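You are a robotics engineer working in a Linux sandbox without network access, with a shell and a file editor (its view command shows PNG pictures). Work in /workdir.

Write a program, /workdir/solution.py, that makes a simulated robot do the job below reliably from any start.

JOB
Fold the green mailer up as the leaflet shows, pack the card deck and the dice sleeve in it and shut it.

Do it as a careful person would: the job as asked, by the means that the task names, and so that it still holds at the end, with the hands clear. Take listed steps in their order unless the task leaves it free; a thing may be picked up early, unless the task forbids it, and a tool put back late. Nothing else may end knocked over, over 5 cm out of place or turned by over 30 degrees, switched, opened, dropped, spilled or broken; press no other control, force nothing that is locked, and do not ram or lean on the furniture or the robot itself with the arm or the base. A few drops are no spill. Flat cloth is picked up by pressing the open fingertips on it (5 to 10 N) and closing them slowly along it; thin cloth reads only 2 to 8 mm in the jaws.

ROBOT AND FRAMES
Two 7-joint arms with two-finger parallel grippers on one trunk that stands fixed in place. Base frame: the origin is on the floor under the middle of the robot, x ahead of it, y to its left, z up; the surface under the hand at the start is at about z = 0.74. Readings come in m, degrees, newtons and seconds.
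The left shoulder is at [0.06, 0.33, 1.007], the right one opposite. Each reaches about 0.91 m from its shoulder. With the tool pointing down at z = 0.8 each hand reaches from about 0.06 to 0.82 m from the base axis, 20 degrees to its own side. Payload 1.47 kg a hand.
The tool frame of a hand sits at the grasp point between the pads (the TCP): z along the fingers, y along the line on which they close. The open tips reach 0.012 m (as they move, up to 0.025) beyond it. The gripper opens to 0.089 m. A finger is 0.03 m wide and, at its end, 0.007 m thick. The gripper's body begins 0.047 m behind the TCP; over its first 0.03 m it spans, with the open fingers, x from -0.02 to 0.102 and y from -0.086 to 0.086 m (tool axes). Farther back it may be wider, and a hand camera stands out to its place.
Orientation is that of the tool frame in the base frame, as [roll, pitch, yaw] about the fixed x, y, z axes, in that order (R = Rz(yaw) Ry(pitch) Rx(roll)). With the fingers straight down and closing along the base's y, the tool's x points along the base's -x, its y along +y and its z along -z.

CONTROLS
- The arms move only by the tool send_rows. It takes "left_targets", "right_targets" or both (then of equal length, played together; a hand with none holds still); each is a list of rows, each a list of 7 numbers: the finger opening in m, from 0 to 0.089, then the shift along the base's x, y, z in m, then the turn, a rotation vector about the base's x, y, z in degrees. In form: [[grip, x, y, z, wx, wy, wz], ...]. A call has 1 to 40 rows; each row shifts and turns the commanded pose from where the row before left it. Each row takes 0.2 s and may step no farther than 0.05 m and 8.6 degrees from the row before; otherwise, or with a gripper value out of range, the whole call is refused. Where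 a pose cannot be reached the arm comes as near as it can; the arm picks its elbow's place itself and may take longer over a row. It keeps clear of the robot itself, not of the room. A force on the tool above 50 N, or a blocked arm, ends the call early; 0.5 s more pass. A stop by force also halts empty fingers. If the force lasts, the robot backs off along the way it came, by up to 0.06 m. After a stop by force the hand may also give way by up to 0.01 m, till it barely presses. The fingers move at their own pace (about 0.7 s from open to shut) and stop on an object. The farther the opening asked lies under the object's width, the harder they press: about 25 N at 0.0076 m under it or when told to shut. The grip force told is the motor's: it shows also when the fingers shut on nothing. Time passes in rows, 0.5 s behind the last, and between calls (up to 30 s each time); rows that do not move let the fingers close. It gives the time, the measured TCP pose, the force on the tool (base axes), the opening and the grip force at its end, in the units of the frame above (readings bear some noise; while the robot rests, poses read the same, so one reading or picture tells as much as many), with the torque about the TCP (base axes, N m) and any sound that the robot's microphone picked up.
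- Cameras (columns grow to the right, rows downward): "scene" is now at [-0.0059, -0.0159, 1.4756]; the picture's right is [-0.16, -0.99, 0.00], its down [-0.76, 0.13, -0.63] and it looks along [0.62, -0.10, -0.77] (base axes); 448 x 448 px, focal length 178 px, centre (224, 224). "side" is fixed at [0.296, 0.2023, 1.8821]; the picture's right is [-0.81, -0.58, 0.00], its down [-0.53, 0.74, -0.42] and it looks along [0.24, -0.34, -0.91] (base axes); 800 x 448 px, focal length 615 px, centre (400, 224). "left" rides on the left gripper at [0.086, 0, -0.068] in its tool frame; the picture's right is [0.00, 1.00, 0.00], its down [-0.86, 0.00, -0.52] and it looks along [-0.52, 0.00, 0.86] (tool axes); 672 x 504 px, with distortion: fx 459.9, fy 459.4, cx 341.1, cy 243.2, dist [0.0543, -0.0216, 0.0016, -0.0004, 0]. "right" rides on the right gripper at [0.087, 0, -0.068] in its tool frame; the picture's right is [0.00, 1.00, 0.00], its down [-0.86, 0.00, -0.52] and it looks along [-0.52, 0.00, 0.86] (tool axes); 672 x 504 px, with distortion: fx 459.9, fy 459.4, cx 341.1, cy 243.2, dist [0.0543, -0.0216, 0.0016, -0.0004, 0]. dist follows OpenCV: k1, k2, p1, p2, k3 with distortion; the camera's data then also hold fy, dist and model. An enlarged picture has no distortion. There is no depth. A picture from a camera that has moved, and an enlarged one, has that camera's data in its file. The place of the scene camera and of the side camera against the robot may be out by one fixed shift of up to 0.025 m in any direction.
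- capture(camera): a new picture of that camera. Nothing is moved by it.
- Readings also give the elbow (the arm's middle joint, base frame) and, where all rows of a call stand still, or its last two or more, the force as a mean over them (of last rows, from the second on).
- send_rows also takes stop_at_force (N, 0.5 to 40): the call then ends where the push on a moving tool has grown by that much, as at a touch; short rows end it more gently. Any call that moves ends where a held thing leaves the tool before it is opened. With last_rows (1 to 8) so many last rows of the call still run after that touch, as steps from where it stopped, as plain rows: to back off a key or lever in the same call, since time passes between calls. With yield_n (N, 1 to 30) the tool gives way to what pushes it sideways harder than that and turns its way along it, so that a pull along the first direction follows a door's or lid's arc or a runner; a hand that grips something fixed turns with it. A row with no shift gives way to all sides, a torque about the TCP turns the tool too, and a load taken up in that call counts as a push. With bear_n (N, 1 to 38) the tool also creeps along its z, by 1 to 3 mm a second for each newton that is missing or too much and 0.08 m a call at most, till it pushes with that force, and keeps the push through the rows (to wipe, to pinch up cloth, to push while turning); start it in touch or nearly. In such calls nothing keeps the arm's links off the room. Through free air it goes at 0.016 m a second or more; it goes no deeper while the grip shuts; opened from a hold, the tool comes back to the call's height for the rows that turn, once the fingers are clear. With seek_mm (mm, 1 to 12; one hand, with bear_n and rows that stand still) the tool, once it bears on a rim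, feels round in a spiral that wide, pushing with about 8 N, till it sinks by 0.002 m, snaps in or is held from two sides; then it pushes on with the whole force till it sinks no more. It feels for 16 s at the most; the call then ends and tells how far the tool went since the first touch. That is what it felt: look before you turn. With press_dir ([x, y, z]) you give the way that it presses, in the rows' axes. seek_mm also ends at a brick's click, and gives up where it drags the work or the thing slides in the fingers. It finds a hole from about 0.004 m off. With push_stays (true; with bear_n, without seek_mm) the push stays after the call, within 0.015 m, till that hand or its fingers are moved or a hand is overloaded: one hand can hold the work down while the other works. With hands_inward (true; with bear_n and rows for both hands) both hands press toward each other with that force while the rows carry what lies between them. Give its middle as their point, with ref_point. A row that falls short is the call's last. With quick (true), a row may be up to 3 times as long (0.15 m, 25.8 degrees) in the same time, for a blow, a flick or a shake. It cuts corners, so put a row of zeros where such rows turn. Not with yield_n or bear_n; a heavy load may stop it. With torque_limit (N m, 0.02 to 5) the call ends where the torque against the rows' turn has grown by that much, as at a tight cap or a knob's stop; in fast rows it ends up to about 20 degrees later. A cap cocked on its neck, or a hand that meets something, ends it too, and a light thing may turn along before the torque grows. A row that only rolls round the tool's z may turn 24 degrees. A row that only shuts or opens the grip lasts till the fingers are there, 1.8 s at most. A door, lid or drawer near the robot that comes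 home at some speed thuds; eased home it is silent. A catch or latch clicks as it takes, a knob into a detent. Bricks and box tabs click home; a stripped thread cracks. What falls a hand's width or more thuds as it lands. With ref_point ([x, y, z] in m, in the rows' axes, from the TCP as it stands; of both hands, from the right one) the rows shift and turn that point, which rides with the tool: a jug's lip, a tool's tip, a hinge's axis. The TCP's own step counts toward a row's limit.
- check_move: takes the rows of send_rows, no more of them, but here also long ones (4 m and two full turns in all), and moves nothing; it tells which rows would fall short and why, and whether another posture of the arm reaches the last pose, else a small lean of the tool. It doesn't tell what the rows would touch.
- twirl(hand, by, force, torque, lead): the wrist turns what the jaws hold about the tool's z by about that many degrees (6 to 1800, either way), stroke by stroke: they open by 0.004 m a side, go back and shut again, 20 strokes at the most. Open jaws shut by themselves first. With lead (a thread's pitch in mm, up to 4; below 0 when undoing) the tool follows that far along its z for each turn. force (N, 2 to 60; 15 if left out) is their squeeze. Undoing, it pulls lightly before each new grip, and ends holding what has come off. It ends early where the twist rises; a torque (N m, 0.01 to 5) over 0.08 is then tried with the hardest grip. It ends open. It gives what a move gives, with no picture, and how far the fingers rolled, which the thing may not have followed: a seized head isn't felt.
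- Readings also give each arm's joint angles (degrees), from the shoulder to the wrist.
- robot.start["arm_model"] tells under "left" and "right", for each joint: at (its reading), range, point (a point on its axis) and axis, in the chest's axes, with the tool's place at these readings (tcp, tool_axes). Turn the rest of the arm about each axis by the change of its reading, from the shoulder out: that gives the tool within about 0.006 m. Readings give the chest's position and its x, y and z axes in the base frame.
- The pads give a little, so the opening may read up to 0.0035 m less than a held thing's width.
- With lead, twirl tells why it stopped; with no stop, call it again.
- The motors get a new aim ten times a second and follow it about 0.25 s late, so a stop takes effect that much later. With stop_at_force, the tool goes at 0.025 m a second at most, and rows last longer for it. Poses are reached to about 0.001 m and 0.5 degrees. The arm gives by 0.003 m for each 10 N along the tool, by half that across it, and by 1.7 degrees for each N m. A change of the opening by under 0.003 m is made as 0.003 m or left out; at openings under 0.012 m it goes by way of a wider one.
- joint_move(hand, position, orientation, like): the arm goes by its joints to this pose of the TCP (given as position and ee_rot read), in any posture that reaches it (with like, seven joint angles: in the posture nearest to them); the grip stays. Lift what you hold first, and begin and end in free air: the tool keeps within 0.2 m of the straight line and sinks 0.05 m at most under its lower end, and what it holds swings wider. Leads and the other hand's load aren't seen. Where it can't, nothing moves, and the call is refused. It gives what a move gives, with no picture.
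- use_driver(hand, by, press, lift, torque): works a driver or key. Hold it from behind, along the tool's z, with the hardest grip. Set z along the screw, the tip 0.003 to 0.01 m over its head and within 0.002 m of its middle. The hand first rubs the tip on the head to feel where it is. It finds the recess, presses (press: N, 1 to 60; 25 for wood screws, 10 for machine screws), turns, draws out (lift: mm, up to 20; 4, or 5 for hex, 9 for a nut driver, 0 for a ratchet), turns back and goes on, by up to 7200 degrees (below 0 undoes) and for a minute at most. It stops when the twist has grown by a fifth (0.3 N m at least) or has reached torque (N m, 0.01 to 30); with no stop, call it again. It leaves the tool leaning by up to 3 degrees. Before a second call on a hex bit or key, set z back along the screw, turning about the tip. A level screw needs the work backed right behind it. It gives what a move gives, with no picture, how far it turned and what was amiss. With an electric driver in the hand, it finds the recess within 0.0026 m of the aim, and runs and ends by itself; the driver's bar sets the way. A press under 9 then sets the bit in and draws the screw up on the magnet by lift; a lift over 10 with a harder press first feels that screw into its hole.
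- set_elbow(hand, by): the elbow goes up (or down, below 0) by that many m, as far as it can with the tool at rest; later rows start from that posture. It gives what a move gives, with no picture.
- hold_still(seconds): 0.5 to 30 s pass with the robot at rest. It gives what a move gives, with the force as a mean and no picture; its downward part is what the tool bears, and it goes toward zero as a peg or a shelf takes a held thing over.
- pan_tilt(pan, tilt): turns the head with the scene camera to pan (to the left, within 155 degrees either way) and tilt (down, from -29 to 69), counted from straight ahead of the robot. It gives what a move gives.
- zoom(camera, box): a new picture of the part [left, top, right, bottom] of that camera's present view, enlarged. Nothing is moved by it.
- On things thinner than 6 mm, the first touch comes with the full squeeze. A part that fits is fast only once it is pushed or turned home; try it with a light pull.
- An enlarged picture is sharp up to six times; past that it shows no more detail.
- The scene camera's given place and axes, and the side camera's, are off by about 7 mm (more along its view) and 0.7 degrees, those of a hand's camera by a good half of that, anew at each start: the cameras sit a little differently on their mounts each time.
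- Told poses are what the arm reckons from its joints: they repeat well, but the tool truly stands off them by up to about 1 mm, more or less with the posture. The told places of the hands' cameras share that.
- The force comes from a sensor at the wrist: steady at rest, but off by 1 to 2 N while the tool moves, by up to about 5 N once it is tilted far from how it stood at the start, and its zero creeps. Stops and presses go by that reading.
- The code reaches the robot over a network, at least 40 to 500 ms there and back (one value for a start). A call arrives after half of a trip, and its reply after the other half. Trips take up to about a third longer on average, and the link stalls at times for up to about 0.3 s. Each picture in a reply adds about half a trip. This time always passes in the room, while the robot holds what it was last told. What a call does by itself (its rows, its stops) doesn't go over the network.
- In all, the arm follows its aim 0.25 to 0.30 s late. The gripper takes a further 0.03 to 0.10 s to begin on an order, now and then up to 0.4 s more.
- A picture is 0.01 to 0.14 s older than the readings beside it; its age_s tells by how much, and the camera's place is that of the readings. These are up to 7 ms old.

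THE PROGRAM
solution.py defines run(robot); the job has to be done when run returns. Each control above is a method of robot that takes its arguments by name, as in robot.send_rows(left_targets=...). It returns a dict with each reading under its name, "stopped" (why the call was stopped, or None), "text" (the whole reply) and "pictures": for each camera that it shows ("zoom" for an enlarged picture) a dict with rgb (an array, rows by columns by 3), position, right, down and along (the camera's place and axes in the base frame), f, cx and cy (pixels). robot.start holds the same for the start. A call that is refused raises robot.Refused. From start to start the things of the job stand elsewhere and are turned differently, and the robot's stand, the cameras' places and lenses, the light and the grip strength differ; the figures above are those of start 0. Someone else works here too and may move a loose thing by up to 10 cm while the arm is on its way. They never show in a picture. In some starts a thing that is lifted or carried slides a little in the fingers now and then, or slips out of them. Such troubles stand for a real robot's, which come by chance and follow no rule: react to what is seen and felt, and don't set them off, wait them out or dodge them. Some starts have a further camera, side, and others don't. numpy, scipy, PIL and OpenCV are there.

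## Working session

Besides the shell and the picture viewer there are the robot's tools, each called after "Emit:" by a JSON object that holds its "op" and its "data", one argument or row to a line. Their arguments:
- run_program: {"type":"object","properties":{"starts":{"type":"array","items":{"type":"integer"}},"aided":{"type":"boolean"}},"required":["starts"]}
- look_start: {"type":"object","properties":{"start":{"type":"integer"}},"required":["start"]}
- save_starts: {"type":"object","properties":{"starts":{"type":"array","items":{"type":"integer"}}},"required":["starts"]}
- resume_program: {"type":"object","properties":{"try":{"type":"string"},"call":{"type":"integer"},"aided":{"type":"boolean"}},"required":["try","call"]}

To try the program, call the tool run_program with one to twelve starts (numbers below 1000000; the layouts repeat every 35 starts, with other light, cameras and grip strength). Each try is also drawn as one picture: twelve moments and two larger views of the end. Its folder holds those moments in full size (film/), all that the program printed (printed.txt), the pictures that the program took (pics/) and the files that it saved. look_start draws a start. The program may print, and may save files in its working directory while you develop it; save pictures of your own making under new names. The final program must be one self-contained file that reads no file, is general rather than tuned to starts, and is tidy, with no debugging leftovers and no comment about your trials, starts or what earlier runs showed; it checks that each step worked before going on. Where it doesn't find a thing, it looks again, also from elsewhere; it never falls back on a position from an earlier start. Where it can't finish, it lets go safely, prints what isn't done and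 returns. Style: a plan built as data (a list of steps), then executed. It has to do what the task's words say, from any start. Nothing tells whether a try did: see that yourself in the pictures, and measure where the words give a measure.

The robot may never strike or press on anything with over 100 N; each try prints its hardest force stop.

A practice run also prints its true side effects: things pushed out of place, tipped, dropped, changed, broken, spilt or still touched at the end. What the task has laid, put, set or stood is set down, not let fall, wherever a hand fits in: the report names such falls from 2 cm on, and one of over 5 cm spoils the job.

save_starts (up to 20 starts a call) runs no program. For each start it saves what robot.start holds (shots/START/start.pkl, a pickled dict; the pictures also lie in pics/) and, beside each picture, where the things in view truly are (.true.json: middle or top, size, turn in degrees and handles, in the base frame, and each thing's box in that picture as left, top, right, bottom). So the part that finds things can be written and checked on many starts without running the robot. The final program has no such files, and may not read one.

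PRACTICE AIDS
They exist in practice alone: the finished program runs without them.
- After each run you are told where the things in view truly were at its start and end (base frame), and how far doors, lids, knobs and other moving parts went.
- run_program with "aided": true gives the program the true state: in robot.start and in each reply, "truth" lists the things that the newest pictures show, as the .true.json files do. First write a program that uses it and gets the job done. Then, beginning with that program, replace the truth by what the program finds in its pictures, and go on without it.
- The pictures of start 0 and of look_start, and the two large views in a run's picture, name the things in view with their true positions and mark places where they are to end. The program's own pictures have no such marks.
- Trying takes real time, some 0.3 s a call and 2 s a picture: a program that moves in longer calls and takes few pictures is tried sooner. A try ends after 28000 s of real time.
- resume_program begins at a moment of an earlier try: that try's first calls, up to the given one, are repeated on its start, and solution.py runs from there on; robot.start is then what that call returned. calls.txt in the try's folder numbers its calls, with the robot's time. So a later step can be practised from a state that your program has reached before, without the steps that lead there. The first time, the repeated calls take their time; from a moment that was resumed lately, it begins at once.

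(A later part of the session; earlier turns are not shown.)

```bash
cd /workdir; cat src/e_steps.py
```

```text
# ---------------------------------------------------------------- holds on the mailer

def front_grip(mailer, side, height=34, opening=0, inside=0, camera=OUTWARD):
    """The jaws across the front wall, from over its free edge."""
    return mailer.frame("front") @ tool((48, -53.5 - height, inside), (-0.25, 1, 0), camera, opening, side=side)


def side_grip(pose, side, height):
    """The jaws across a side wall, leaning away from the lid."""
    return pose @ tool((88.3, 2, height), (0, 0.14, -1), (0, -1, 0), side=side)


def hold_front(job, side, height=34, then=()):
    """Pinches the standing front wall and sets it upright; `then` are the states to which it is to go."""
    arms, mailer = job.arms, job.mailer
    job.look()
    grips = [front_grip(state, side, height) for state in (mailer, *then)]
    arms.swing(side, front_grip(mailer, side, 120), *grips, opening=32)
    job.confirm(-side)
    arms.go(side, grips[0], step=15, hold=1)
    job.pinch(side, "front")
    job.glide({"front": max(88, mailer.angle["front"])})


def hold_side(job, side):
    """Pinches a side wall that is locked, or else both its ears, which then keep the other walls square."""
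    arms, mailer = job.arms, job.mailer
    assisted = not mailer.locked
    if assisted:
        raise_back(job, -side)
    job.look()
    pose = mailer.pose
    arms.swing(side, side_grip(pose, side, 130), side_grip(pose, side, 12), opening=32)
    if not assisted:
        job.confirm(-side)
    arms.go(side, side_grip(pose, side, 90))
    arms.go(side, side_grip(pose, side, 35 if side in mailer.locked else 22), step=15, hold=1)
    job.pinch(side, "floor", *((4.5, 9.5) if side in mailer.locked else (1, 4)))
    mailer.angle.update({("front ear", side): 90, ("back ear", side): 90})
    if assisted:
        job.let_go(-side)
    if assisted and mailer.angle["front"] < 84:
        arms.go(side, side_grip(pose, side, 2), step=2, hold=2)
        arms.relieve(side, 4)
    mailer.angle["front"] = 90


def raise_back(job, side):
    """Holds the back wall upright by an ear, or by a wing where a curled side flap covers the ear."""
    if job.mailer.curled(side):
        panel, spot, along, camera, way_in = ("wing", side), (110, 170, 0), (-1, -0.2, 0), (0, 1, 0), (45, 9, 0)
    else:
        panel, spot, along, camera, way_in = ("back ear", side), (117.3, 86.5, 0), (-0.45, -1, 0), OUTWARD, (0, 70, 0)
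    before, grip = (job.mailer.frame(panel) @ tool(at, along, camera, side=side) for at in (np.add(spot, way_in), spot))
    job.arms.swing(side, before, grip, opening=24)
    job.confirm(-side)
    job.arms.go(side, grip, step=15, hold=2)
    job.pinch(side, panel)
    job.glide({"back": 91, "lid": 0}, hold=3)


def carry(job, side, goal):
    """Carries the held mailer just clear of the table, sets it down by feel and lets go."""
    arms, lifted = job.arms, shift(0, 0, 6)
    job.glide(pose=lifted @ job.mailer.pose)
    job.glide(pose=lifted @ goal)
    arms.go(side, shift(0, 0, -24) @ arms.aim[side], step=2, touch=4)
    arms.relieve(side)
    job.mailer.pose = goal
    job.let_go()


def put_at(job, goal, side=LEFT):
    """Brings the mailer to a place by its front wall, unless it stands there."""
    for _ in range(4):
        job.look()
        distance, angle = apart(job.mailer.pose, goal)
        if distance < 25 and angle < 8:
            return
        hold_front(job, side, 40, [Mailer(goal, job.mailer.angle)])
        carry(job, side, goal)
    raise Trouble("the mailer does not stay where it is put")


def bench(job):
    """Where the blank lies clear of the table's edge and of the leaflet."""
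    return on_table(np.clip(480, job.edge + 100, job.edge + 160), 0, -90)


# ---------------------------------------------------------------- front wall, back wall and ears

def slide(job, goal, abreast):
    """Slides the blank with two finger tips, which stand side by side at the share `abreast` of the way."""
    arms, start = job.arms, job.mailer.pose
    seat = shift(0, 20, 0) @ turn((0, 0, 1), -90 - yaw_of(between(start, goal, abreast)))

    def tips(share, height):
        pose = between(start, goal, share) @ seat
        return {s: (tool(apply(pose, (s * 120, 0, height)), (0, s * 0.12, -1), facing(s, 35)), 0) for s in SIDES}

    distance, angle = apart(start, goal)
    shares = np.linspace(0, 1.1, int(max(distance / 10, angle / 4)) + 3)   # the card lags behind the tips
    way = [tips(share, -6) for share in shares]
    for s in SIDES:
        arms.swing(s, tips(0, 140)[s][0], way[0][s][0], way[-1][s][0])
    arms.play([tips(0, 10)], hold=2)
    arms.play(way[:1], step=4)
    arms.play(way[1:] + [tips(shares[-1], 30)])
    job.mailer.pose = goal


def drag_to_edge(job):
    """Turns the blank in strokes until its front wall faces the robot, and slides that over the table's edge."""
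    for _ in range(8):
        job.edge = table_edge(job.look()) or job.edge
        start, goal = job.mailer.pose, on_table(job.edge + 76, 0, -90)
        u, v, _ = apply(np.linalg.inv(goal), start[:3, 3])
        twist = wrap(yaw_of(goal) - yaw_of(start))
        if abs(u) < 30 and abs(v) < 10 and abs(twist) < 4:
            return
        if abs(twist) > 35:
            slide(job, on_table(job.edge + 130, 0, yaw_of(start) + np.clip(twist, -70, 70)), abreast=0.5)
        else:
            slide(job, goal, abreast=1)
    raise Trouble("the blank does not slide to the table's edge")


def fold_front(job):
    """One hand holds the blank down; the other lifts the overhanging wall, pinches it and creases it."""
    arms, mailer = job.arms, job.mailer

    def bent():
        return [Mailer(mailer.pose, {"front": a}) for a in (90, 120, 146, 120)] + [Mailer(bench(job), {"front": 88})]

    if mailer.angle["front"] > 45:
        hold_front(job, LEFT, then=bent())
    else:
        drag_to_edge(job)
        pose = mailer.pose

        def weight(height):
            return pose @ tool((62, 30, height), (-0.25, 0, -1), (1, 0, 0), 89)

        def lifter(v, height):
            """The pad of the front finger of the open jaws, under the wall."""
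            return pose @ tool((50, v, height), (-0.25, 0.28, -1), INWARD, 80, across=-40, back=14, side=LEFT)

        arms.swing(RIGHT, weight(120), weight(0))
        job.confirm(LEFT)
        arms.go(RIGHT, weight(25), opening=89)
        arms.go(RIGHT, weight(-2), step=10)
        arms.swing(LEFT, lifter(-135, 150), lifter(-117, 0),
                   *(front_grip(state, LEFT, camera=INWARD) for state in [Mailer(pose, {"front": 72}), *bent()]))
        arms.go(LEFT, lifter(-128, 30), lifter(-128, 0), lifter(-117, 0), opening=80)
        arc = zip(np.linspace(58, 61, 12), np.linspace(6.5, 78, 12))
        arms.go(LEFT, *(lifter(-53.5 - radius * cosd(a), radius * sind(a)) for radius, a in arc), step=5)
        mailer.angle["front"] = 72
        arms.go(LEFT, front_grip(mailer, LEFT, 40, 40, 15, INWARD), opening=40)
        arms.go(LEFT, front_grip(mailer, LEFT, camera=INWARD), opening=24, step=6, hold=2)
        job.pinch(LEFT, "front")
        arms.back_off(RIGHT, 60)
        arms.go(RIGHT, pose @ tool((260, 60, 220), (-0.4, 0, -1), (1, 0, 0), 89))
    job.glide({"front": 146})
    arms.wait(CREASING)
    job.glide({"front": 88})
    carry(job, LEFT, bench(job))


def fold_back(job):
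    """Tips the blank to get a finger under the right back ear, and creases the back wall by that ear."""
    arms, mailer, ear = job.arms, job.mailer, ("back ear", RIGHT)
    put_at(job, bench(job))
    hold_front(job, LEFT)
    job.look()
    pose = mailer.pose
    tipped = pose @ turn((0, 1, 0), -10, (-136, 0, 0))
    seat = tool((102, 78, 0), (-cosd(25), -sind(25), 0), (0, 1, 0))
    grip = Mailer(tipped, {ear: 30}).frame(ear) @ seat
    stages = [{"back": 80, ear: 0}, {"back": 110, ear: -15}, {"back": 146, ear: -35}]
    lowest = apply(grip, [(x, y, finger_reach(60)) for x in (-15.5, 15.5) for y in (-36.5, 36.5)])[:, 2].min()

    def scoop(out, height):
        return shift(*pose[:3, 0] * out + (0, 0, TABLE + 2 + height - lowest)) @ grip

    arms.swing(RIGHT, scoop(60, 130), grip, *(Mailer(pose, stage).frame(ear) @ seat for stage in stages))
    job.glide(pose=tipped)
    arms.go(RIGHT, scoop(45, 0), opening=60)
    arms.go(RIGHT, scoop(-12, 0), step=10)
    mailer.angle[ear] = 30
    arms.go(RIGHT, grip, opening=24, step=8, hold=2)
    job.pinch(RIGHT, ear)
    job.glide({"back": 20, ear: 35}, pose=pose)
    job.let_go(LEFT)
    arms.go(LEFT, shift(0, 230, 30) @ arms.aim[LEFT])
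    for stage in stages:
        job.glide(stage, hold=10 if stage is stages[-1] else 0)
    job.glide({"back": 79, ear: 0})


def fold_ears(job, side):
    """A finger tip sweeps each ear of a side round until it lies almost flat on its wall."""
    arms, mailer = job.arms, job.mailer
    put_at(job, bench(job))
    hold_front(job, -side)
    pose = mailer.pose
    # Each way is a list of the finger tip's (u, distance from the middle along v, z).
    for ear, v_sign, along, camera, way in (
        ("back ear", 1, (-0.7, 0.3, -1), (1, -1.2, 0),
         [(175, 70, 90), (160, 88, 26), (126, 84, 22), (128, 53, 21), (117, 31, 21), (101, 20, 22), (82, 18, 22),
          (67, 24, 22), (57, 35, 22), (62, 14, 24), (62, 8, 100)]),
        ("front ear", -1, (-0.3, 0, -1), (1, 0, 0),
         [(126, 90, 110), (126, 85, 24), (125, 73, 24), (128, 53, 24), (122, 34, 24), (104, 20, 25), (85, 16, 25),
          (67, 23, 25), (57, 33, 25), (62, 14, 24), (62, 8, 100)]),
    ):
        poses = [pose @ tool((u, v_sign * v, z), along, camera, side=side) for u, v, z in way]
        if v_sign > 0:
            arms.swing(side, shift(0, 0, 60) @ poses[0], *poses, opening=0)
        arms.go(side, *poses[:3])
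        arms.go(side, *poses[3:9], step=8, hold=8)
        if v_sign > 0:
            arms.wait(15)   # this wall gives way, and an ear that springs back too far wedges the side flap
        arms.go(side, *poses[9:])
        mailer.angle[ear, side] = 87
    mailer.angle["back"] = min(64, mailer.angle["back"])


# ---------------------------------------------------------------- side walls

def wall_mark(pose, side, u, z, lean=0, opening=0, across=0):
    """The hand over a side of the mailer, leaning outward, the tip of its inner finger at (u, z)."""
    along = (-sind(lean), 0.14, -cosd(lean))
    return pose @ tool((u, 0, z), along, FORWARD, opening, opening / 2 + across, side=side), opening


def curl_flap(job, side, sweep):
    """Tips the mailer to get under a flat side flap, lifts it, and bends it over close to its ridge."""
    pose = job.mailer.pose
    job.glide(pose=pose @ turn((0, 1, 0), -8 * side, (-91 * side, 0, 0)))
    sweep((240, 10, 45), (205, 10, 45), step=15)
    sweep((198, 27, 45), step=8)
    job.glide(pose=pose)
    sweep((180, 50, 45), (155, 66, 42), (125, 74, 38), (100, 73, 36), step=8)
    bends = ((20, 32), (45, 26), (65, 18), (80, 10))
    sweep(*((90.5 - 14 * sind(bend), 62.5 + 14 * cosd(bend), lean, 0, 7) for bend, lean in bends), step=3)
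    sweep((78, 64, 10, 0, -7), (77, 56, 10, 0, -7), step=3, hold=2)
    sweep((73, 66, 8, 0, -7), (62, 72), step=4)
    sweep(*((62, 72, 0, opening) for opening in range(13, 64, 5)), hold=2)
    sweep((60, 65, 10, 62), (55, 62, 8, 52), step=5, hold=2)


def gather_flap(job, side, sweep):
    """Gets the jaws round a side flap, whether flat or sprung back, and closes them in on its two walls."""
    if job.mailer.curled(side):
        height = np.clip(62 * sind(job.mailer.angle["outer", side]) + 14, 42, 68)
        sweep((190, 110, 45, 44), (160, height, 45, 44), step=15)
        sweep((104, height, 45, 44), (94, 67, 45, 44), (82, 68, 36, 44), (71, 66, 26, 44), (60, 63, 15, 44), step=5)
    else:
        curl_flap(job, side, sweep)
    for point in ((51, 60, 6, 44), (50, 55, 5, 44), (52, 42, 3, 40.5), (61, 31, 1, 31), (70, 25, 0, 22)):
        sweep(point, step=5, hold=2)
        require(job.arms.push(side) < 13, "the side flap is in the fingers' way")


def seat_tabs(job, side, sweep):
    """Squeezes a side's two walls together and pushes them down until both tabs have clicked."""
    arms, pose = job.arms, job.mailer.pose
    sweep((75, 26, 0, 17), (79, 31, 0, 13), (82, 35, 0, 8), step=2, hold=2)
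    sweep((88, 37), hold=3)
    job.pinch(side, "floor", 4.5, 12)
    for height in (22, 17, 13, 9, 5):
        if arms.clicks < 2 and arms.push(side) < 36:
            sweep((88, height), step=2, hold=1)
    arms.relieve(side)
    arms.jaws(side, 20)
    del job.holds[side]
    sweep((78, 90, 0, 20))
    for v in (0, 20, -20):
        for height in (90, 68, 62, 59, 56, 53, 50, 68):
            if arms.clicks < 2 and (height > 65 or arms.push(side) < 30):
                mark = wall_mark(pose @ shift(0, v, 0), side, 88, height)
                arms.trace(side, mark, step=15 if height > 65 else 3, hold=1)
    sweep((88, 110, 0, arms.grip[side]))
    arms.go(side, shift(0, -side * 90, 60) @ arms.aim[side])


def roll_side(job, side):
    """Rolls a side flap up and over its ears and locks it in the floor, while the other hand holds the far side."""
    arms, mailer = job.arms, job.mailer
    if side in mailer.locked:
        return
    twist = 10 if mailer.curled(side) else 22   # a wing is within reach only while the mailer stands nearly square
    put_at(job, on_table(510, -70 * side, -90 + twist * side), side)
    hold_side(job, -side)
    job.look()
    require(mailer.angle["back"] > 83, "the back wall has fallen back")
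    pose, standing = mailer.pose, mailer.angle["outer", side] > 82

    def sweep(*way, **how):
        arms.trace(side, *(wall_mark(pose, side, *point) for point in way), **how)

    way = ((245, 130, 45), (240, 8, 45), (100, 73, 36), (50, 60), (88, 18))
    arms.swing(side, *(wall_mark(pose, side, *point)[0] for point in way), opening=0)
    if standing:
        sweep((72, 110, 0, 32), (72, 35, 0, 32), step=15)
    else:
        arms.clicks = 0
        gather_flap(job, side, sweep)
    seat_tabs(job, side, sweep)
    require(arms.clicks or standing, "the tabs did not click into their slots")
    mailer.locked.add(side)
    mailer.angle.update({(panel, side): 90 for panel in ("outer", "ridge", "inner", "front ear", "back ear")})


# ---------------------------------------------------------------- deck and dice

def hover(job, item):
    """Brings a hand over an item until its camera sees it there; gives the hand, its azimuth and its grip."""
    arms = job.arms
    side = LEFT if item.pose[1, 3] > 0 else RIGHT
    job.stand_by(-side)
    x, y, _ = item.pose[:3, 3] - arms.kinematics[side].points[0]
    azimuth, item.seen = max(math.degrees(math.atan2(-side * y, x)), 10) - 60, False
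    for attempt in range(5):
        azimuth = wrap(-side * yaw_of(item.pose), 180, azimuth - 90)
        grip = reachable_grip(job, side, item, azimuth)
        above = shift(0, 0, 110) @ grip
        distance, angle = apart(arms.aim[side], above)
        if attempt and distance < 8 and angle < 6:
            return side, azimuth, grip
        if attempt == 0 or angle > 30:
< truncated lines 332-344 >
...m(item, views, area, close=False):
            beside_tray = not job.mailer.locked or apart(item.pose, job.mailer.pose)[0] > 100
            approach = beside_tray and hover(job, item)
        if approach:
            break
    require(approach, f"the {item.name} is not to be found")
    return approach


def take(job, side, item, grip, lift=40):
    """Takes an item across its width and lifts it; gives the hand's pose on the item."""
    arms = job.arms
    arms.go(side, shift(0, 0, 110) @ grip, shift(0, 0, 30) @ grip)
    arms.go(side, grip, step=5, hold=1, touch=10)
    require(apart(arms.pose(side), grip)[0] < 6, f"the fingers came down on the {item.name}")
    arms.go(side, grip)
    job.pinch(side, item, item.width - 7, item.width + 5, item.width - 10)
    item.way_back = [shift(0, 0, lift) @ grip]
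    arms.go(side, *item.way_back, step=15)
    require(arms.opening(side) > item.width - 8, f"the {item.name} slipped out")
    return np.linalg.inv(item.pose) @ grip


def reachable_grip(job, side, item, azimuth):
    """The most upright grip on an item that the arm reaches."""
    ahead = facing(side, azimuth)
    across = np.cross(DOWN, ahead)
    place = item.pose[:3, 3] + ahead * (12 if item is job.deck else 0)
    out = unit((place - job.arms.kinematics[side].points[0]) * (1, 1, 0))
    for pitch, roll in ((0, 0), (10, 0), (15, 5), (25, 10), (35, 13)):
        along = DOWN + ahead * np.sign(ahead @ out) * sind(pitch) + across * np.sign(across @ out) * sind(roll)
        height = max(6, 2 + 15 * sind(pitch) + (item.width / 2 + 14) * sind(roll))
        grip = tool(place + (0, 0, height), along, ahead, item.width)
        if job.arms.kinematics[side].posture([shift(0, 0, 110) @ grip, grip])[1] > 10:
            return grip
    raise Trouble(f"the {item.name} is out of reach")


def swivel(side, start, azimuth, goal, goal_azimuth):
    """Poses from start to goal that turn the wrist the way that keeps it within its range."""
    twist = -side * (goal_azimuth - azimuth)
    count = 1 + int(abs(twist) / 45)
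    untwisted = pose_of(turn((0, 0, 1), -twist)[:3, :3] @ goal[:3, :3], goal[:3, 3])
    poses = [between(start, untwisted, k / count) for k in range(1, count + 1)]
    return [turn((0, 0, 1), twist * k / count, pose[:3, 3]) @ pose for k, pose in enumerate(poses, 1)]


def bring(job, side, item, *way):
    """Carries the held item along a way, by which it can also be brought back."""
    item.way_back, item.seen = [*way[::-1], *item.way_back], False
    job.arms.go(side, *way, hold=1)
    require(job.arms.opening(side) > item.width - 8, f"the {item.name} slipped out")


def set_down(job, side, item, goal):
    """Lowers the held item until it rests, and lets go."""
    arms = job.arms
    arms.go(side, shift(0, 0, -2) @ goal, step=5, hold=1, touch=7)
    require(arms.pose(side)[2, 3] < goal[2, 3] + 18, f"something is in the way of the {item.name}")
    arms.jaws(side, item.width + 8)
    del job.holds[side]
    item.seen = True
    arms.go(side, shift(0, 0, 70) @ arms.aim[side], step=15)


def clear_away(job, item):
    """Puts an item aside where the blank will not sweep it along."""
    side, _, grip = find(job, item)
    if abs(item.pose[1, 3]) > 390:
        return
    hold = take(job, side, item, grip)
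    card = np.vstack([apply(job.mailer.frame(face), corners) for face, corners in job.mailer.faces.items()])
    aside = max(410, np.max(-side * card[:, 1]) + 65)
    place = on_table(max(470, job.edge + 110), -side * aside, yaw_of(item.pose), 0)
    bring(job, side, item, shift(0, 0, 40) @ place @ hold)
    set_down(job, side, item, place @ hold)
    item.pose = place


def in_tray(job, item):
    """Whether an item is seen to lie in the tray."""
    views, tray, before = job.look(), job.mailer.pose, item.pose
    item.pose = berth(job, item)[0]
    if not locate_item(item, views, around(tray, 70, 4)):
        item.pose = before
        return False
    return all(abs(apply(np.linalg.inv(tray), item.pose[:3, 3])[:2]) < (80, 50))


def berth(job, item, side=RIGHT):
    """Where an item is to lie, the deck on the tray's floor and the dice across it, and the hand's pose on it."""
    pose = job.mailer.pose
    if item is job.deck:
        return pose @ shift(0, 3, 0.75) @ turn((0, 0, 1), 90), pose @ tool((0, -9, 6.75), DOWN, FORWARD, item.width)
    return pose @ shift(0, -14, 20.5), pose @ tool((0, -14, 26.5), (0, 0.11, -1), INWARD, item.width, side=side)


def fetch(job, item):
    """Takes an item from the table and brings it into the tray from the side, in front of the open lid."""
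    pose = job.mailer.pose
    side, azimuth, grip = find(job, item)
    hold = take(job, side, item, grip)
    goal = shift(0, 0, hold[2, 3] + finger_reach(item.width) * hold[2, 2] - 6) @ berth(job, item, side)[1]
    lift, goal_azimuth = (shift(0, 0, 75), -150) if item is job.deck else (shift(0, 0, 55), -60)
    forward = shift(*-20 * pose[:3, 1])
    beside = shift(*side * 270 * pose[:3, 0]) @ forward @ lift @ turn((0, 0, 1), -side * 30, goal[:3, 3]) @ goal
    raised = shift(0, 0, 75) @ grip
    bring(job, side, item, raised, *swivel(side, raised, azimuth, beside, goal_azimuth - side * (yaw_of(pose) + 90)))
    job.confirm(-side)
    bring(job, side, item, forward @ lift @ goal, lift @ goal)
    set_down(job, side, item, goal)
    job.arms.go(side, shift(0, 0, 40) @ forward @ forward @ job.arms.aim[side])


def regrip(job, item):
    """Lifts an item that lies askew in the open tray just a little and sets it down in its berth."""
    place, goal = berth(job, item)
    twist = turn((0, 0, 1), wrap(yaw_of(item.pose) - yaw_of(place), 180), place[:3, 3])
    grip = shift(*difference(place, item.pose)[0]) @ twist @ goal
    job.arms.swing(LEFT, shift(0, 0, 110) @ grip, grip, goal, opening=item.width + 14)
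    take(job, LEFT, item, grip, lift=14)
    bring(job, LEFT, item, shift(0, 0, 14) @ goal)
    set_down(job, LEFT, item, goal)


def reach_under_tuck(job, item):
    """Leans in between the front wall and the folded tuck, and brings the top item back to the middle."""
    arms, tray = job.arms, job.mailer.pose

    def way_to(spot):
        return [tray @ spot @ tool((0, -ahead, height), (0, sind(lean), -cosd(lean)), (1, 0, 0), 35)
                for ahead, height, lean in ((50, 76, 24), (0, 76, 24), (0, 52, 21), (0, 32, 15))]

    place = np.linalg.inv(tray) @ item.pose
    (u, v), skew = place[:2, 3], wrap(yaw_of(place), 180)
    way_in = way_to(shift(u / 2, v - u / 2 * sind(skew) + 1, 0) @ turn((0, 0, 1), skew))
    way_out = way_to(shift(-u / 2, -12, 0))[::-1]
    arms.swing(LEFT, *way_in, *way_out, opening=35)
    arms.go(LEFT, *way_in[1:], step=5, hold=1, touch=10)
    arms.jaws(LEFT, item.width - 6)
    arms.go(LEFT, way_in[-1] @ shift(0, 0, -14), way_out[0] @ shift(0, 0, -14), step=5)
    arms.go(LEFT, way_out[0], step=5, hold=1, touch=7)
    arms.jaws(LEFT, 35)
    arms.go(LEFT, *way_out[1:], step=8)


def settle(job, item, move):
    """Sees that an item lies in the tray, and moves it until it leaves room for the wings and the tuck."""
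    for _ in range(4):
        require(in_tray(job, item), f"the {item.name} does not lie in the tray")
        u, v, _ = apply(np.linalg.inv(job.mailer.pose) @ item.pose, item.faces["top"]).T
        if abs(u).max() < 68 and -48 < v.min() and v.max() < 57:
            return
        job.stand_by(RIGHT)
        move(job, item)
    raise Trouble(f"the {item.name} does not stay in its place")


def retrieve(job, item):
    """Moves the tray away from an item that is lost, perhaps right beside it, and puts the item aside."""
    away = RIGHT if item.pose[1, 3] > 0 else LEFT
    put_at(job, shift(0, -150 * away, 0) @ HOME, away)
    clear_away(job, item)


def pack(job, item):
    """Lays an item in its berth in the tray."""
    outside = not in_tray(job, item)
    if outside and not item.seen:
        retrieve(job, item)
    put_at(job, HOME)
    if outside:
        fetch(job, item)
    settle(job, item, regrip)


# ---------------------------------------------------------------- the lid

# The angles at which the lid's flaps pass into the tray.
FLAPS = {"tuck": (55, 110), ("wing", LEFT): (86, 125), ("wing", RIGHT): (86, 125)}


def wing_mark(pose, side, u, v, opening=0, z=98):
    """The hand from the side, the upper corner of its front finger's tip at (u, v, z)."""
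    camera = unit((1, 0, -1))
    return pose @ tool((u, v, z) + 15.5 * camera, (-1, 0, -1), camera, opening, opening / 2, side=side), opening


def squeeze_wing(job, side):
    """Sweeps a wing forward and squeezes it flat on the lid, so that it springs back to a right angle."""
    arms, pose = job.arms, job.mailer.pose

    def sweep(*way, **how):
        arms.trace(side, *(wing_mark(pose, side, *point) for point in way), **how)

    way = ((170, 85, 0, 150), (115, 72), (55, 53))
    arms.swing(side, *(wing_mark(pose, side, *point)[0] for point in way), opening=0)
    sweep((150, 80), (115, 76), hold=1)
    sweep((115, 62), (111, 46), (100, 33), (90, 27), step=5)
    sweep((90, 27, 34), hold=3)
    sweep((78, 24, 34), (66, 27, 31), step=5, hold=1)
    sweep((56, 36, 22), (53, 44, 13), (53, 52.5), step=4, hold=10)
    job.pinch(side, "lid", 3.5, 10)
    job.mailer.angle["wing", side] = 172


def release_wing(job, side):
    """Lets a squeezed wing rise and draws the hand out sideways."""
    pose = job.mailer.pose
    job.arms.trace(side, wing_mark(pose, side, 55, 27, 32), step=8)
    job.arms.trace(side, wing_mark(pose, side, 125, 27, 32, 115), step=15)
    del job.holds[side]
    job.mailer.angle["wing", side] = 97


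def fold_tuck(job):
    """The left hand sweeps the tuck forward and down while the right one holds the lid."""
    arms, pose = job.arms, job.mailer.pose

    def mark(ahead, above, opening=0):
        """The tip of the front finger, counted from the tuck's crease."""
        return pose @ tool((-15, 53.5 - ahead, 166 + above), (0.1, 0, -1), (-1, 0, 0), opening, -opening / 2), opening

    def sweep(*way, **how):
        arms.trace(LEFT, *(mark(*point) for point in way), **how)

    arms.swing(LEFT, mark(-30, 80)[0], mark(30, -30, 34)[0], opening=0)
    sweep((-24, 35), hold=1)
    sweep((-8, 35), (10, 31), (24, 19), (30, 8), step=5)
    sweep((30, 8, 37), hold=3)
    sweep((33, -5, 37), (29, -18, 33), step=5, hold=1)
    sweep((24, -23, 28), step=4, hold=4)
    sweep((30, -20, 34), (30, 45, 34), step=10)
    job.mailer.angle["tuck"] = 70


def fold_flaps(job):
    """Folds the right wing and holds the lid by it; then the tuck, and last the left wing, which would block it."""
    mailer = job.mailer

    def unfolded(flap):
        return mailer.angle[flap] < FLAPS[flap][0]

    if not any(map(unfolded, FLAPS)):
        return
    put_at(job, HOME)
    hold_front(job, LEFT, 46)
    squeeze_wing(job, RIGHT)
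    job.let_go(LEFT)
    job.arms.go(LEFT, shift(-40, 80, 40) @ job.arms.aim[LEFT])
    job.look()
    for _ in range(3):
        if unfolded("tuck"):
            fold_tuck(job)
            job.look("tuck")
    if unfolded(("wing", LEFT)):
        squeeze_wing(job, LEFT)
    for side in sorted(job.holds):
        release_wing(job, side)


@contextmanager
def steadied(job):
    """Keeps the tray still for a while, with the right hand's finger tips on the right wall's ridge."""
    arms, pose, camera = job.arms, job.mailer.pose, np.array([cosd(18), 0, -sind(18)])

    def weight(height):
        return pose @ tool((87.5, -10, height) + 15.5 * camera, (-sind(18), 0, -cosd(18)), camera, 50)

    arms.swing(RIGHT, weight(120), weight(58), opening=50)
    job.confirm(LEFT)
    arms.go(RIGHT, weight(70), step=15)
    arms.go(RIGHT, weight(58), step=3, hold=1)
    yield
    arms.go(RIGHT, weight(66), step=2)
    arms.back_off(RIGHT, 80)


def reopen_lid(job):
    """Takes a tuck that has missed the tray by its side, and bends the lid back until it stands open again."""
    arms, mailer = job.arms, job.mailer
    job.look("lid", "tuck")
    stages = [{"lid": -32}, {"lid": 0, "tuck": 80}]

    def grip(u, stage=()):
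        state = Mailer(mailer.pose, {**mailer.angle, **dict(stage)})
        return state.frame("tuck") @ tool((u, 259, 0), INWARD, (0, 1, 0), side=LEFT)

    with steadied(job):
        arms.swing(LEFT, grip(110), *(grip(55, stage) for stage in stages), opening=16)
        arms.go(LEFT, grip(55), step=10, hold=1)
        job.pinch(LEFT, "tuck")
        for stage in stages:
            job.glide(stage, hold=20)
        job.let_go()


def shut_lid(job):
    """The left hand, astride the lid's edge, steers the tuck into the steadied tray."""
    arms, mailer = job.arms, job.mailer
    if mailer.angle["lid"] > 66:
        return
    if mailer.angle["lid"] > 25:
        reopen_lid(job)
    job.look()
    pose = mailer.pose

    def lid(angle):
        return pose @ turn((1, 0, 0), angle, (0, 53.5, 62))

    def astride(angle, corner=60):
        """One finger behind the lid and one on the tuck, which they keep bent in to `corner` degrees."""
        lean = lerp(8, 56, angle / 70)
        depth = 28 * cosd(corner - lean)
        opening = 28 * sind(corner - lean) + depth * sind(lean) / cosd(lean) + 2
        at = (-10, 54.5, 166 - depth / cosd(lean))
        return lid(angle) @ tool(at, (0, -sind(lean), -cosd(lean)), (-1, 0, 0), opening, opening / 2), opening

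    def presser(angle):
        """The rear finger on the middle of the lid, the front one clear of the tuck."""
        at = apply(np.linalg.inv(pose) @ lid(angle), (-10, 54.5, 117))
        return pose @ tool(at, DOWN, (-1, 0, 0), 72, 36)

    angles = np.linspace(max(mailer.angle["lid"], 0), 70, 21)
    first, opening = astride(angles[0])
    with steadied(job):
        arms.swing(LEFT, first @ shift(0, 0, -50), first, astride(70)[0], presser(90), opening=opening + 16)
        arms.go(LEFT, first @ shift(0, 0, -25))
        arms.go(LEFT, first, step=5)
        arms.jaws(LEFT, opening)
        arms.trace(LEFT, *(astride(a) for a in angles[1:]), hold=2)
        arms.trace(LEFT, (between(arms.aim[LEFT], presser(70), 0.5), 59), (presser(70), 72), hold=1)
        arms.go(LEFT, *(presser(a) for a in (78, 85, 90, 95)), step=3, hold=50)
        mailer.angle.update({"lid": 90, "tuck": 90})
    arms.go(LEFT, shift(0, 0, 10) @ arms.aim[LEFT], step=2)
    arms.back_off(LEFT, 50)


def press_lid(job):
    """Presses the lid's front edge home if it has sprung back."""
    arms = job.arms

    def tip(height):
        return job.mailer.pose @ tool((0, -38, height), DOWN, (-1, 0, 0))

    for _ in range(3):
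        if job.mailer.angle["lid"] >= 90:
            return
        job.stand_by(RIGHT)
        arms.swing(LEFT, tip(120), tip(55), opening=0)
        arms.go(LEFT, tip(100))
        arms.go(LEFT, tip(52), step=3, hold=1, touch=32)
        arms.wait(15)
        arms.go(LEFT, shift(0, 0, 16) @ arms.aim[LEFT], step=2)
        arms.go(LEFT, tip(120))
        job.mailer.angle.update({"lid": 90, "tuck": 90})
        job.look("lid")
```

```bash
cd /workdir; cat src/d_job.py src/f_run.py; sed -n 328,348p src/e_steps.py
```

```text
# ---------------------------------------------------------------- the job

HOME = on_table(510, 0, -90)   # where both hands reach the mailer well for packing and shutting


class Job:
    """The robot, what it knows of the things, and what its hands hold."""

    def __init__(self, robot):
        self.arms, self.eyes = Arms(robot), Eyes(robot)
        self.mailer = Mailer(HOME)
        self.deck = Item("card deck", "purple", "purple", 91, 59, 19)
        self.dice = Item("dice sleeve", "red", "pale", 104, 26, 22)
        self.edge = None                      # x of the table's front edge
        self.holds = {}                       # side -> the panel or the item in that hand
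        self.sight, self.sighted = [], None   # the latest views, and the last move before them

    def pinch(self, side, what, least=1.0, most=4.0, opening=0):
        """Shuts the jaws gently and tells by their width whether they hold what they should."""
        for stage in (most + 12, most + 4):
            if stage < self.arms.grip[side] - 3:
                self.arms.jaws(side, stage)
        width = self.arms.jaws(side, opening)
        require(least < width < most, f"the {NAME[side]} hand shut to {width:.1f} mm and missed its hold")
        self.holds[side] = what

    def let_go(self, *sides):
        """Opens and withdraws the given hands, or all that hold the card."""
        for side in sides or list(self.holds):
            self.arms.jaws(side, 28)
            del self.holds[side]
            self.arms.back_off(side, 70)

    def glide(self, angles=None, pose=None, **how):
        """Folds and moves the mailer by the hands that hold it, each riding on its panel."""
        mailer, arms, angles = self.mailer, self.arms, angles or {}
        seats = {s: np.linalg.inv(mailer.frame(panel)) @ arms.aim[s] for s, panel in self.holds.items()}
        start, before = mailer.pose, dict(mailer.angle)
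        distance, twist = apart(start, start if pose is None else pose)
        count = math.ceil(max(1, distance / 12, twist / 3, *(abs(a - before[p]) / 6 for p, a in angles.items())))
        frames = []
        for t in np.arange(1, count + 1) / count:
            mailer.pose = start if pose is None else between(start, pose, t)
            mailer.angle.update({panel: lerp(before[panel], angle, t) for panel, angle in angles.items()})
            frames.append({s: (mailer.frame(panel) @ seats[s], None) for s, panel in self.holds.items()})
        arms.play(frames, **how)
        require(all(arms.opening(s) > 1 for s in self.holds), "the card slipped out of the fingers")

    def lookout(self, side, away=160):
        """The pose from which a hand's camera sees the whole mailer from its side."""
        x, y = self.mailer.pose[:2, 3]
        return self.arms.aloft(side, tool((x, y - side * away, TABLE), DOWN, (0, -side, 0)))

    def stand_by(self, side):
        """Parks a hand high up on its own side."""
        goal = self.lookout(side, 330)
        if apart(self.arms.aim[side], goal)[1] < 1:
            self.arms.go(side, goal, step=45)
        else:
            self.arms.swing(side, goal)

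    def free_hands(self):
        """The hands that hold nothing, the lower one first."""
        return sorted((s for s in SIDES if s not in self.holds), key=lambda s: self.arms.aim[s][2, 3])

    def view_from(self, side, pose):
        """A view from about that pose, with the fingers opened out of the picture."""
        if max(apart(self.arms.aim[side], pose)) > 25:
            self.arms.swing(side, pose)
        if self.arms.grip[side] < 80:
            self.arms.jaws(side, 89)
        return self.eyes.view(NAME[side])

    def vantages(self):
        """Views of the table from one place after another, each with the area that it is searched in."""
        table = (self.edge + np.arange(0, 420, 8), np.arange(-600, 601, 7))
        for side in self.free_hands():
            self.stand_by(side)
        yield [self.eyes.view("scene")], table
        for side in self.free_hands():
            for y, outward in ((330, 1), (200, -1)):
                pose = tool((self.edge + 200, -side * y, TABLE), DOWN, (0, -side * outward, 0))
                yield [self.view_from(side, self.arms.aloft(side, pose))], table
            self.stand_by(side)

    def look(self, *creases):
        """Finds the mailer with the cameras of the free hands, and gauges the given creases."""
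        mailer, vantages = self.mailer, self.vantages()
        if self.sighted is self.arms.reply and not creases:
            return self.sight
        least = 0.58 if self.holds else 0.68   # a hand on the mailer hides a part of it, but keeps it in place
        for _ in range(4):
            expected = mailer.pose
            self.sight = [self.view_from(side, self.lookout(side)) for side in self.free_hands()]
            if locate_mailer(mailer, self.sight, around(expected, 130, 10), creases, least):
                if apart(expected, mailer.pose)[0] < 50:
                    self.sighted = self.arms.reply
                    return self.sight
            elif not any(locate_mailer(mailer, views, area, creases) for views, area in vantages):
                break
        raise Trouble("the mailer is not to be found")

    def confirm(self, side):
        """Makes sure with a hand's camera that the mailer is still where it was seen."""
        require(agreement(self.mailer, self.eyes.view(NAME[side])) > 0.6, "the mailer has moved")

    def stand_clear(self):
        """Puts down or lets go what the hands hold, and takes them up and away."""
        arms = self.arms
        for side in sorted(SIDES, key=lambda s: (s in self.holds, -arms.aim[s][2, 3])):
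            held = self.holds.pop(side, None)
            if isinstance(held, Item) and arms.opening(side) > held.width - 8:
                arms.go(side, shift(0, 0, 20) @ arms.aim[side], *held.way_back)
                arms.go(side, shift(0, 0, -42) @ arms.aim[side], step=5, touch=7)
            if arms.aim[side][2, 3] < arms.HIGH - 20:
                arms.relieve(side)
                if held or arms.opening(side) > arms.grip[side] + 1:
                    arms.jaws(side, min(89, arms.opening(side) + 20))
                arms.back_off(side, 70)
            else:
                self.stand_by(side)
        for side in self.free_hands():
            self.stand_by(side)
        self.mailer.pose = on_table(*self.mailer.pose[:2, 3], yaw_of(self.mailer.pose))
        self.sighted = None


def survey(job):
    """Finds the table's edge and the blank: roughly with the head's camera, then with the hands'."""
    job.eyes.robot.pan_tilt(pan=0, tilt=55)
    for side in sorted(SIDES, key=lambda s: -s * job.arms.aim[s][1, 3]):
        job.stand_by(side)
    scene = [job.eyes.view("scene")]
    job.edge = table_edge(scene) or table_edge([job.eyes.view(NAME[side]) for side in SIDES])
    require(job.edge, "the table's edge is not to be found")
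    locate_mailer(job.mailer, scene, (job.edge + np.arange(50, 400, 15), np.arange(-400, 401, 15)))
    job.edge = table_edge(job.look()) or job.edge


def calibrate(job):
    """Learns how the hand cameras sit on their mounts, from views all round the flat blank."""
    job.look()
    views, (x, y) = [], job.mailer.pose[:2, 3]
    for side in SIDES:
        job.stand_by(-side)
        for ahead, aside, azimuth in ((150, 60, 25), (20, 170, 90), (-60, 40, -140)):
            pose = tool((x + ahead, y - side * aside, TABLE), DOWN, facing(side, azimuth))
            views.append(job.view_from(side, job.arms.aloft(side, pose)))
    fit(job.mailer, views, learn=True)
    if min(agreement(job.mailer, view) for view in views) < 0.6:
        job.eyes.mounts.clear()
        raise Trouble("the views of the blank do not agree")
    job.edge = table_edge(views) or job.edge


# ---------------------------------------------------------------- the plan

def plan(job):
    """The steps in their order: (what it does, action, its arguments, the angles that creases must then have)."""
    def ears(side):
        return {("front ear", side): (70, 112), ("back ear", side): (70, 112)}

    return [
        ("find the blank", survey, (), {}),
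        ("put the card deck aside", clear_away, (job.deck,), {}),
        ("put the dice sleeve aside", clear_away, (job.dice,), {}),
        ("slide the blank to the table's edge", drag_to_edge, (), {}),
        ("calibrate the hand cameras", calibrate, (), {}),
        ("fold up the front wall", fold_front, (), {"front": (82, 100)}),
        ("fold up the back wall", fold_back, (), {"back": (60, 105)}),
        ("fold in the right ears", fold_ears, (RIGHT,), ears(RIGHT)),
        ("fold in the left ears", fold_ears, (LEFT,), ears(LEFT)),
        ("roll in the right side wall", roll_side, (RIGHT,), {("outer", RIGHT): (84, 96)}),
        ("roll in the left side wall", roll_side, (LEFT,), {("outer", LEFT): (84, 96)}),
        ("pack the card deck", pack, (job.deck,), {}),
        ("pack the dice sleeve", pack, (job.dice,), {}),
        ("fold the wings and the tuck", fold_flaps, (), FLAPS),
        ("keep the dice sleeve clear of the wings", settle, (job.dice, reach_under_tuck), {}),
        ("shut the lid", shut_lid, (), {"lid": (66, 96)}),
        ("press the lid home", press_lid, (), {"lid": (88, 96)}),
    ]


def carry_out(job, action, arguments, angles, again):
    """Does one step and checks it; a step that is done again starts from a new look."""
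    if again:
        job.stand_clear()
        if action is not survey:
            job.look(*angles)
    action(job, *arguments)
    job.let_go()
    if angles:
        job.look(*angles)
    for crease, (least, most) in angles.items():
        require(least <= job.mailer.angle[crease] <= most, f"a crease stands at {job.mailer.angle[crease]:.0f} degrees")


def run(robot):
    job = Job(robot)
    steps, failures = plan(job), 0
    mishaps = (Trouble, robot.Refused, ValueError, cv2.error)
    while steps and failures < TRIES:
        name, *step = steps[0]
        try:
            carry_out(job, *step, again=failures > 0)
            steps, failures = steps[1:], 0
        except mishaps as trouble:
            print(f"Could not {name}: {trouble}")
            failures += 1
    try:
        job.stand_clear()
    except mishaps as trouble:
        print(f"Could not take the hands clear: {trouble}")
    print("Not done: " + "; ".join(step[0] for step in steps) if steps else "The mailer is folded, packed and shut.")
        distance, angle = apart(arms.aim[side], above)
        if attempt and distance < 8 and angle < 6:
            return side, azimuth, grip
        if attempt == 0 or angle > 30:
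            arms.swing(side, above, grip)
        arms.go(side, above, opening=min(89, item.width + 40), hold=2)
        item.seen = locate_item(item, [job.eyes.view(NAME[side])], around(item.pose, 120, 5))
        if not item.seen:
            break
    return None


def find(job, item):
    """Looks for an item where it was last, then all over the table, and ends with a hand over it."""
    approach = item.seen and hover(job, item)
    for views, area in () if approach else job.vantages():
        if locate_item(item, views, area, close=False):
            beside_tray = not job.mailer.locked or apart(item.pose, job.mailer.pose)[0] > 100
            approach = beside_tray and hover(job, item)
        if approach:
            break
```

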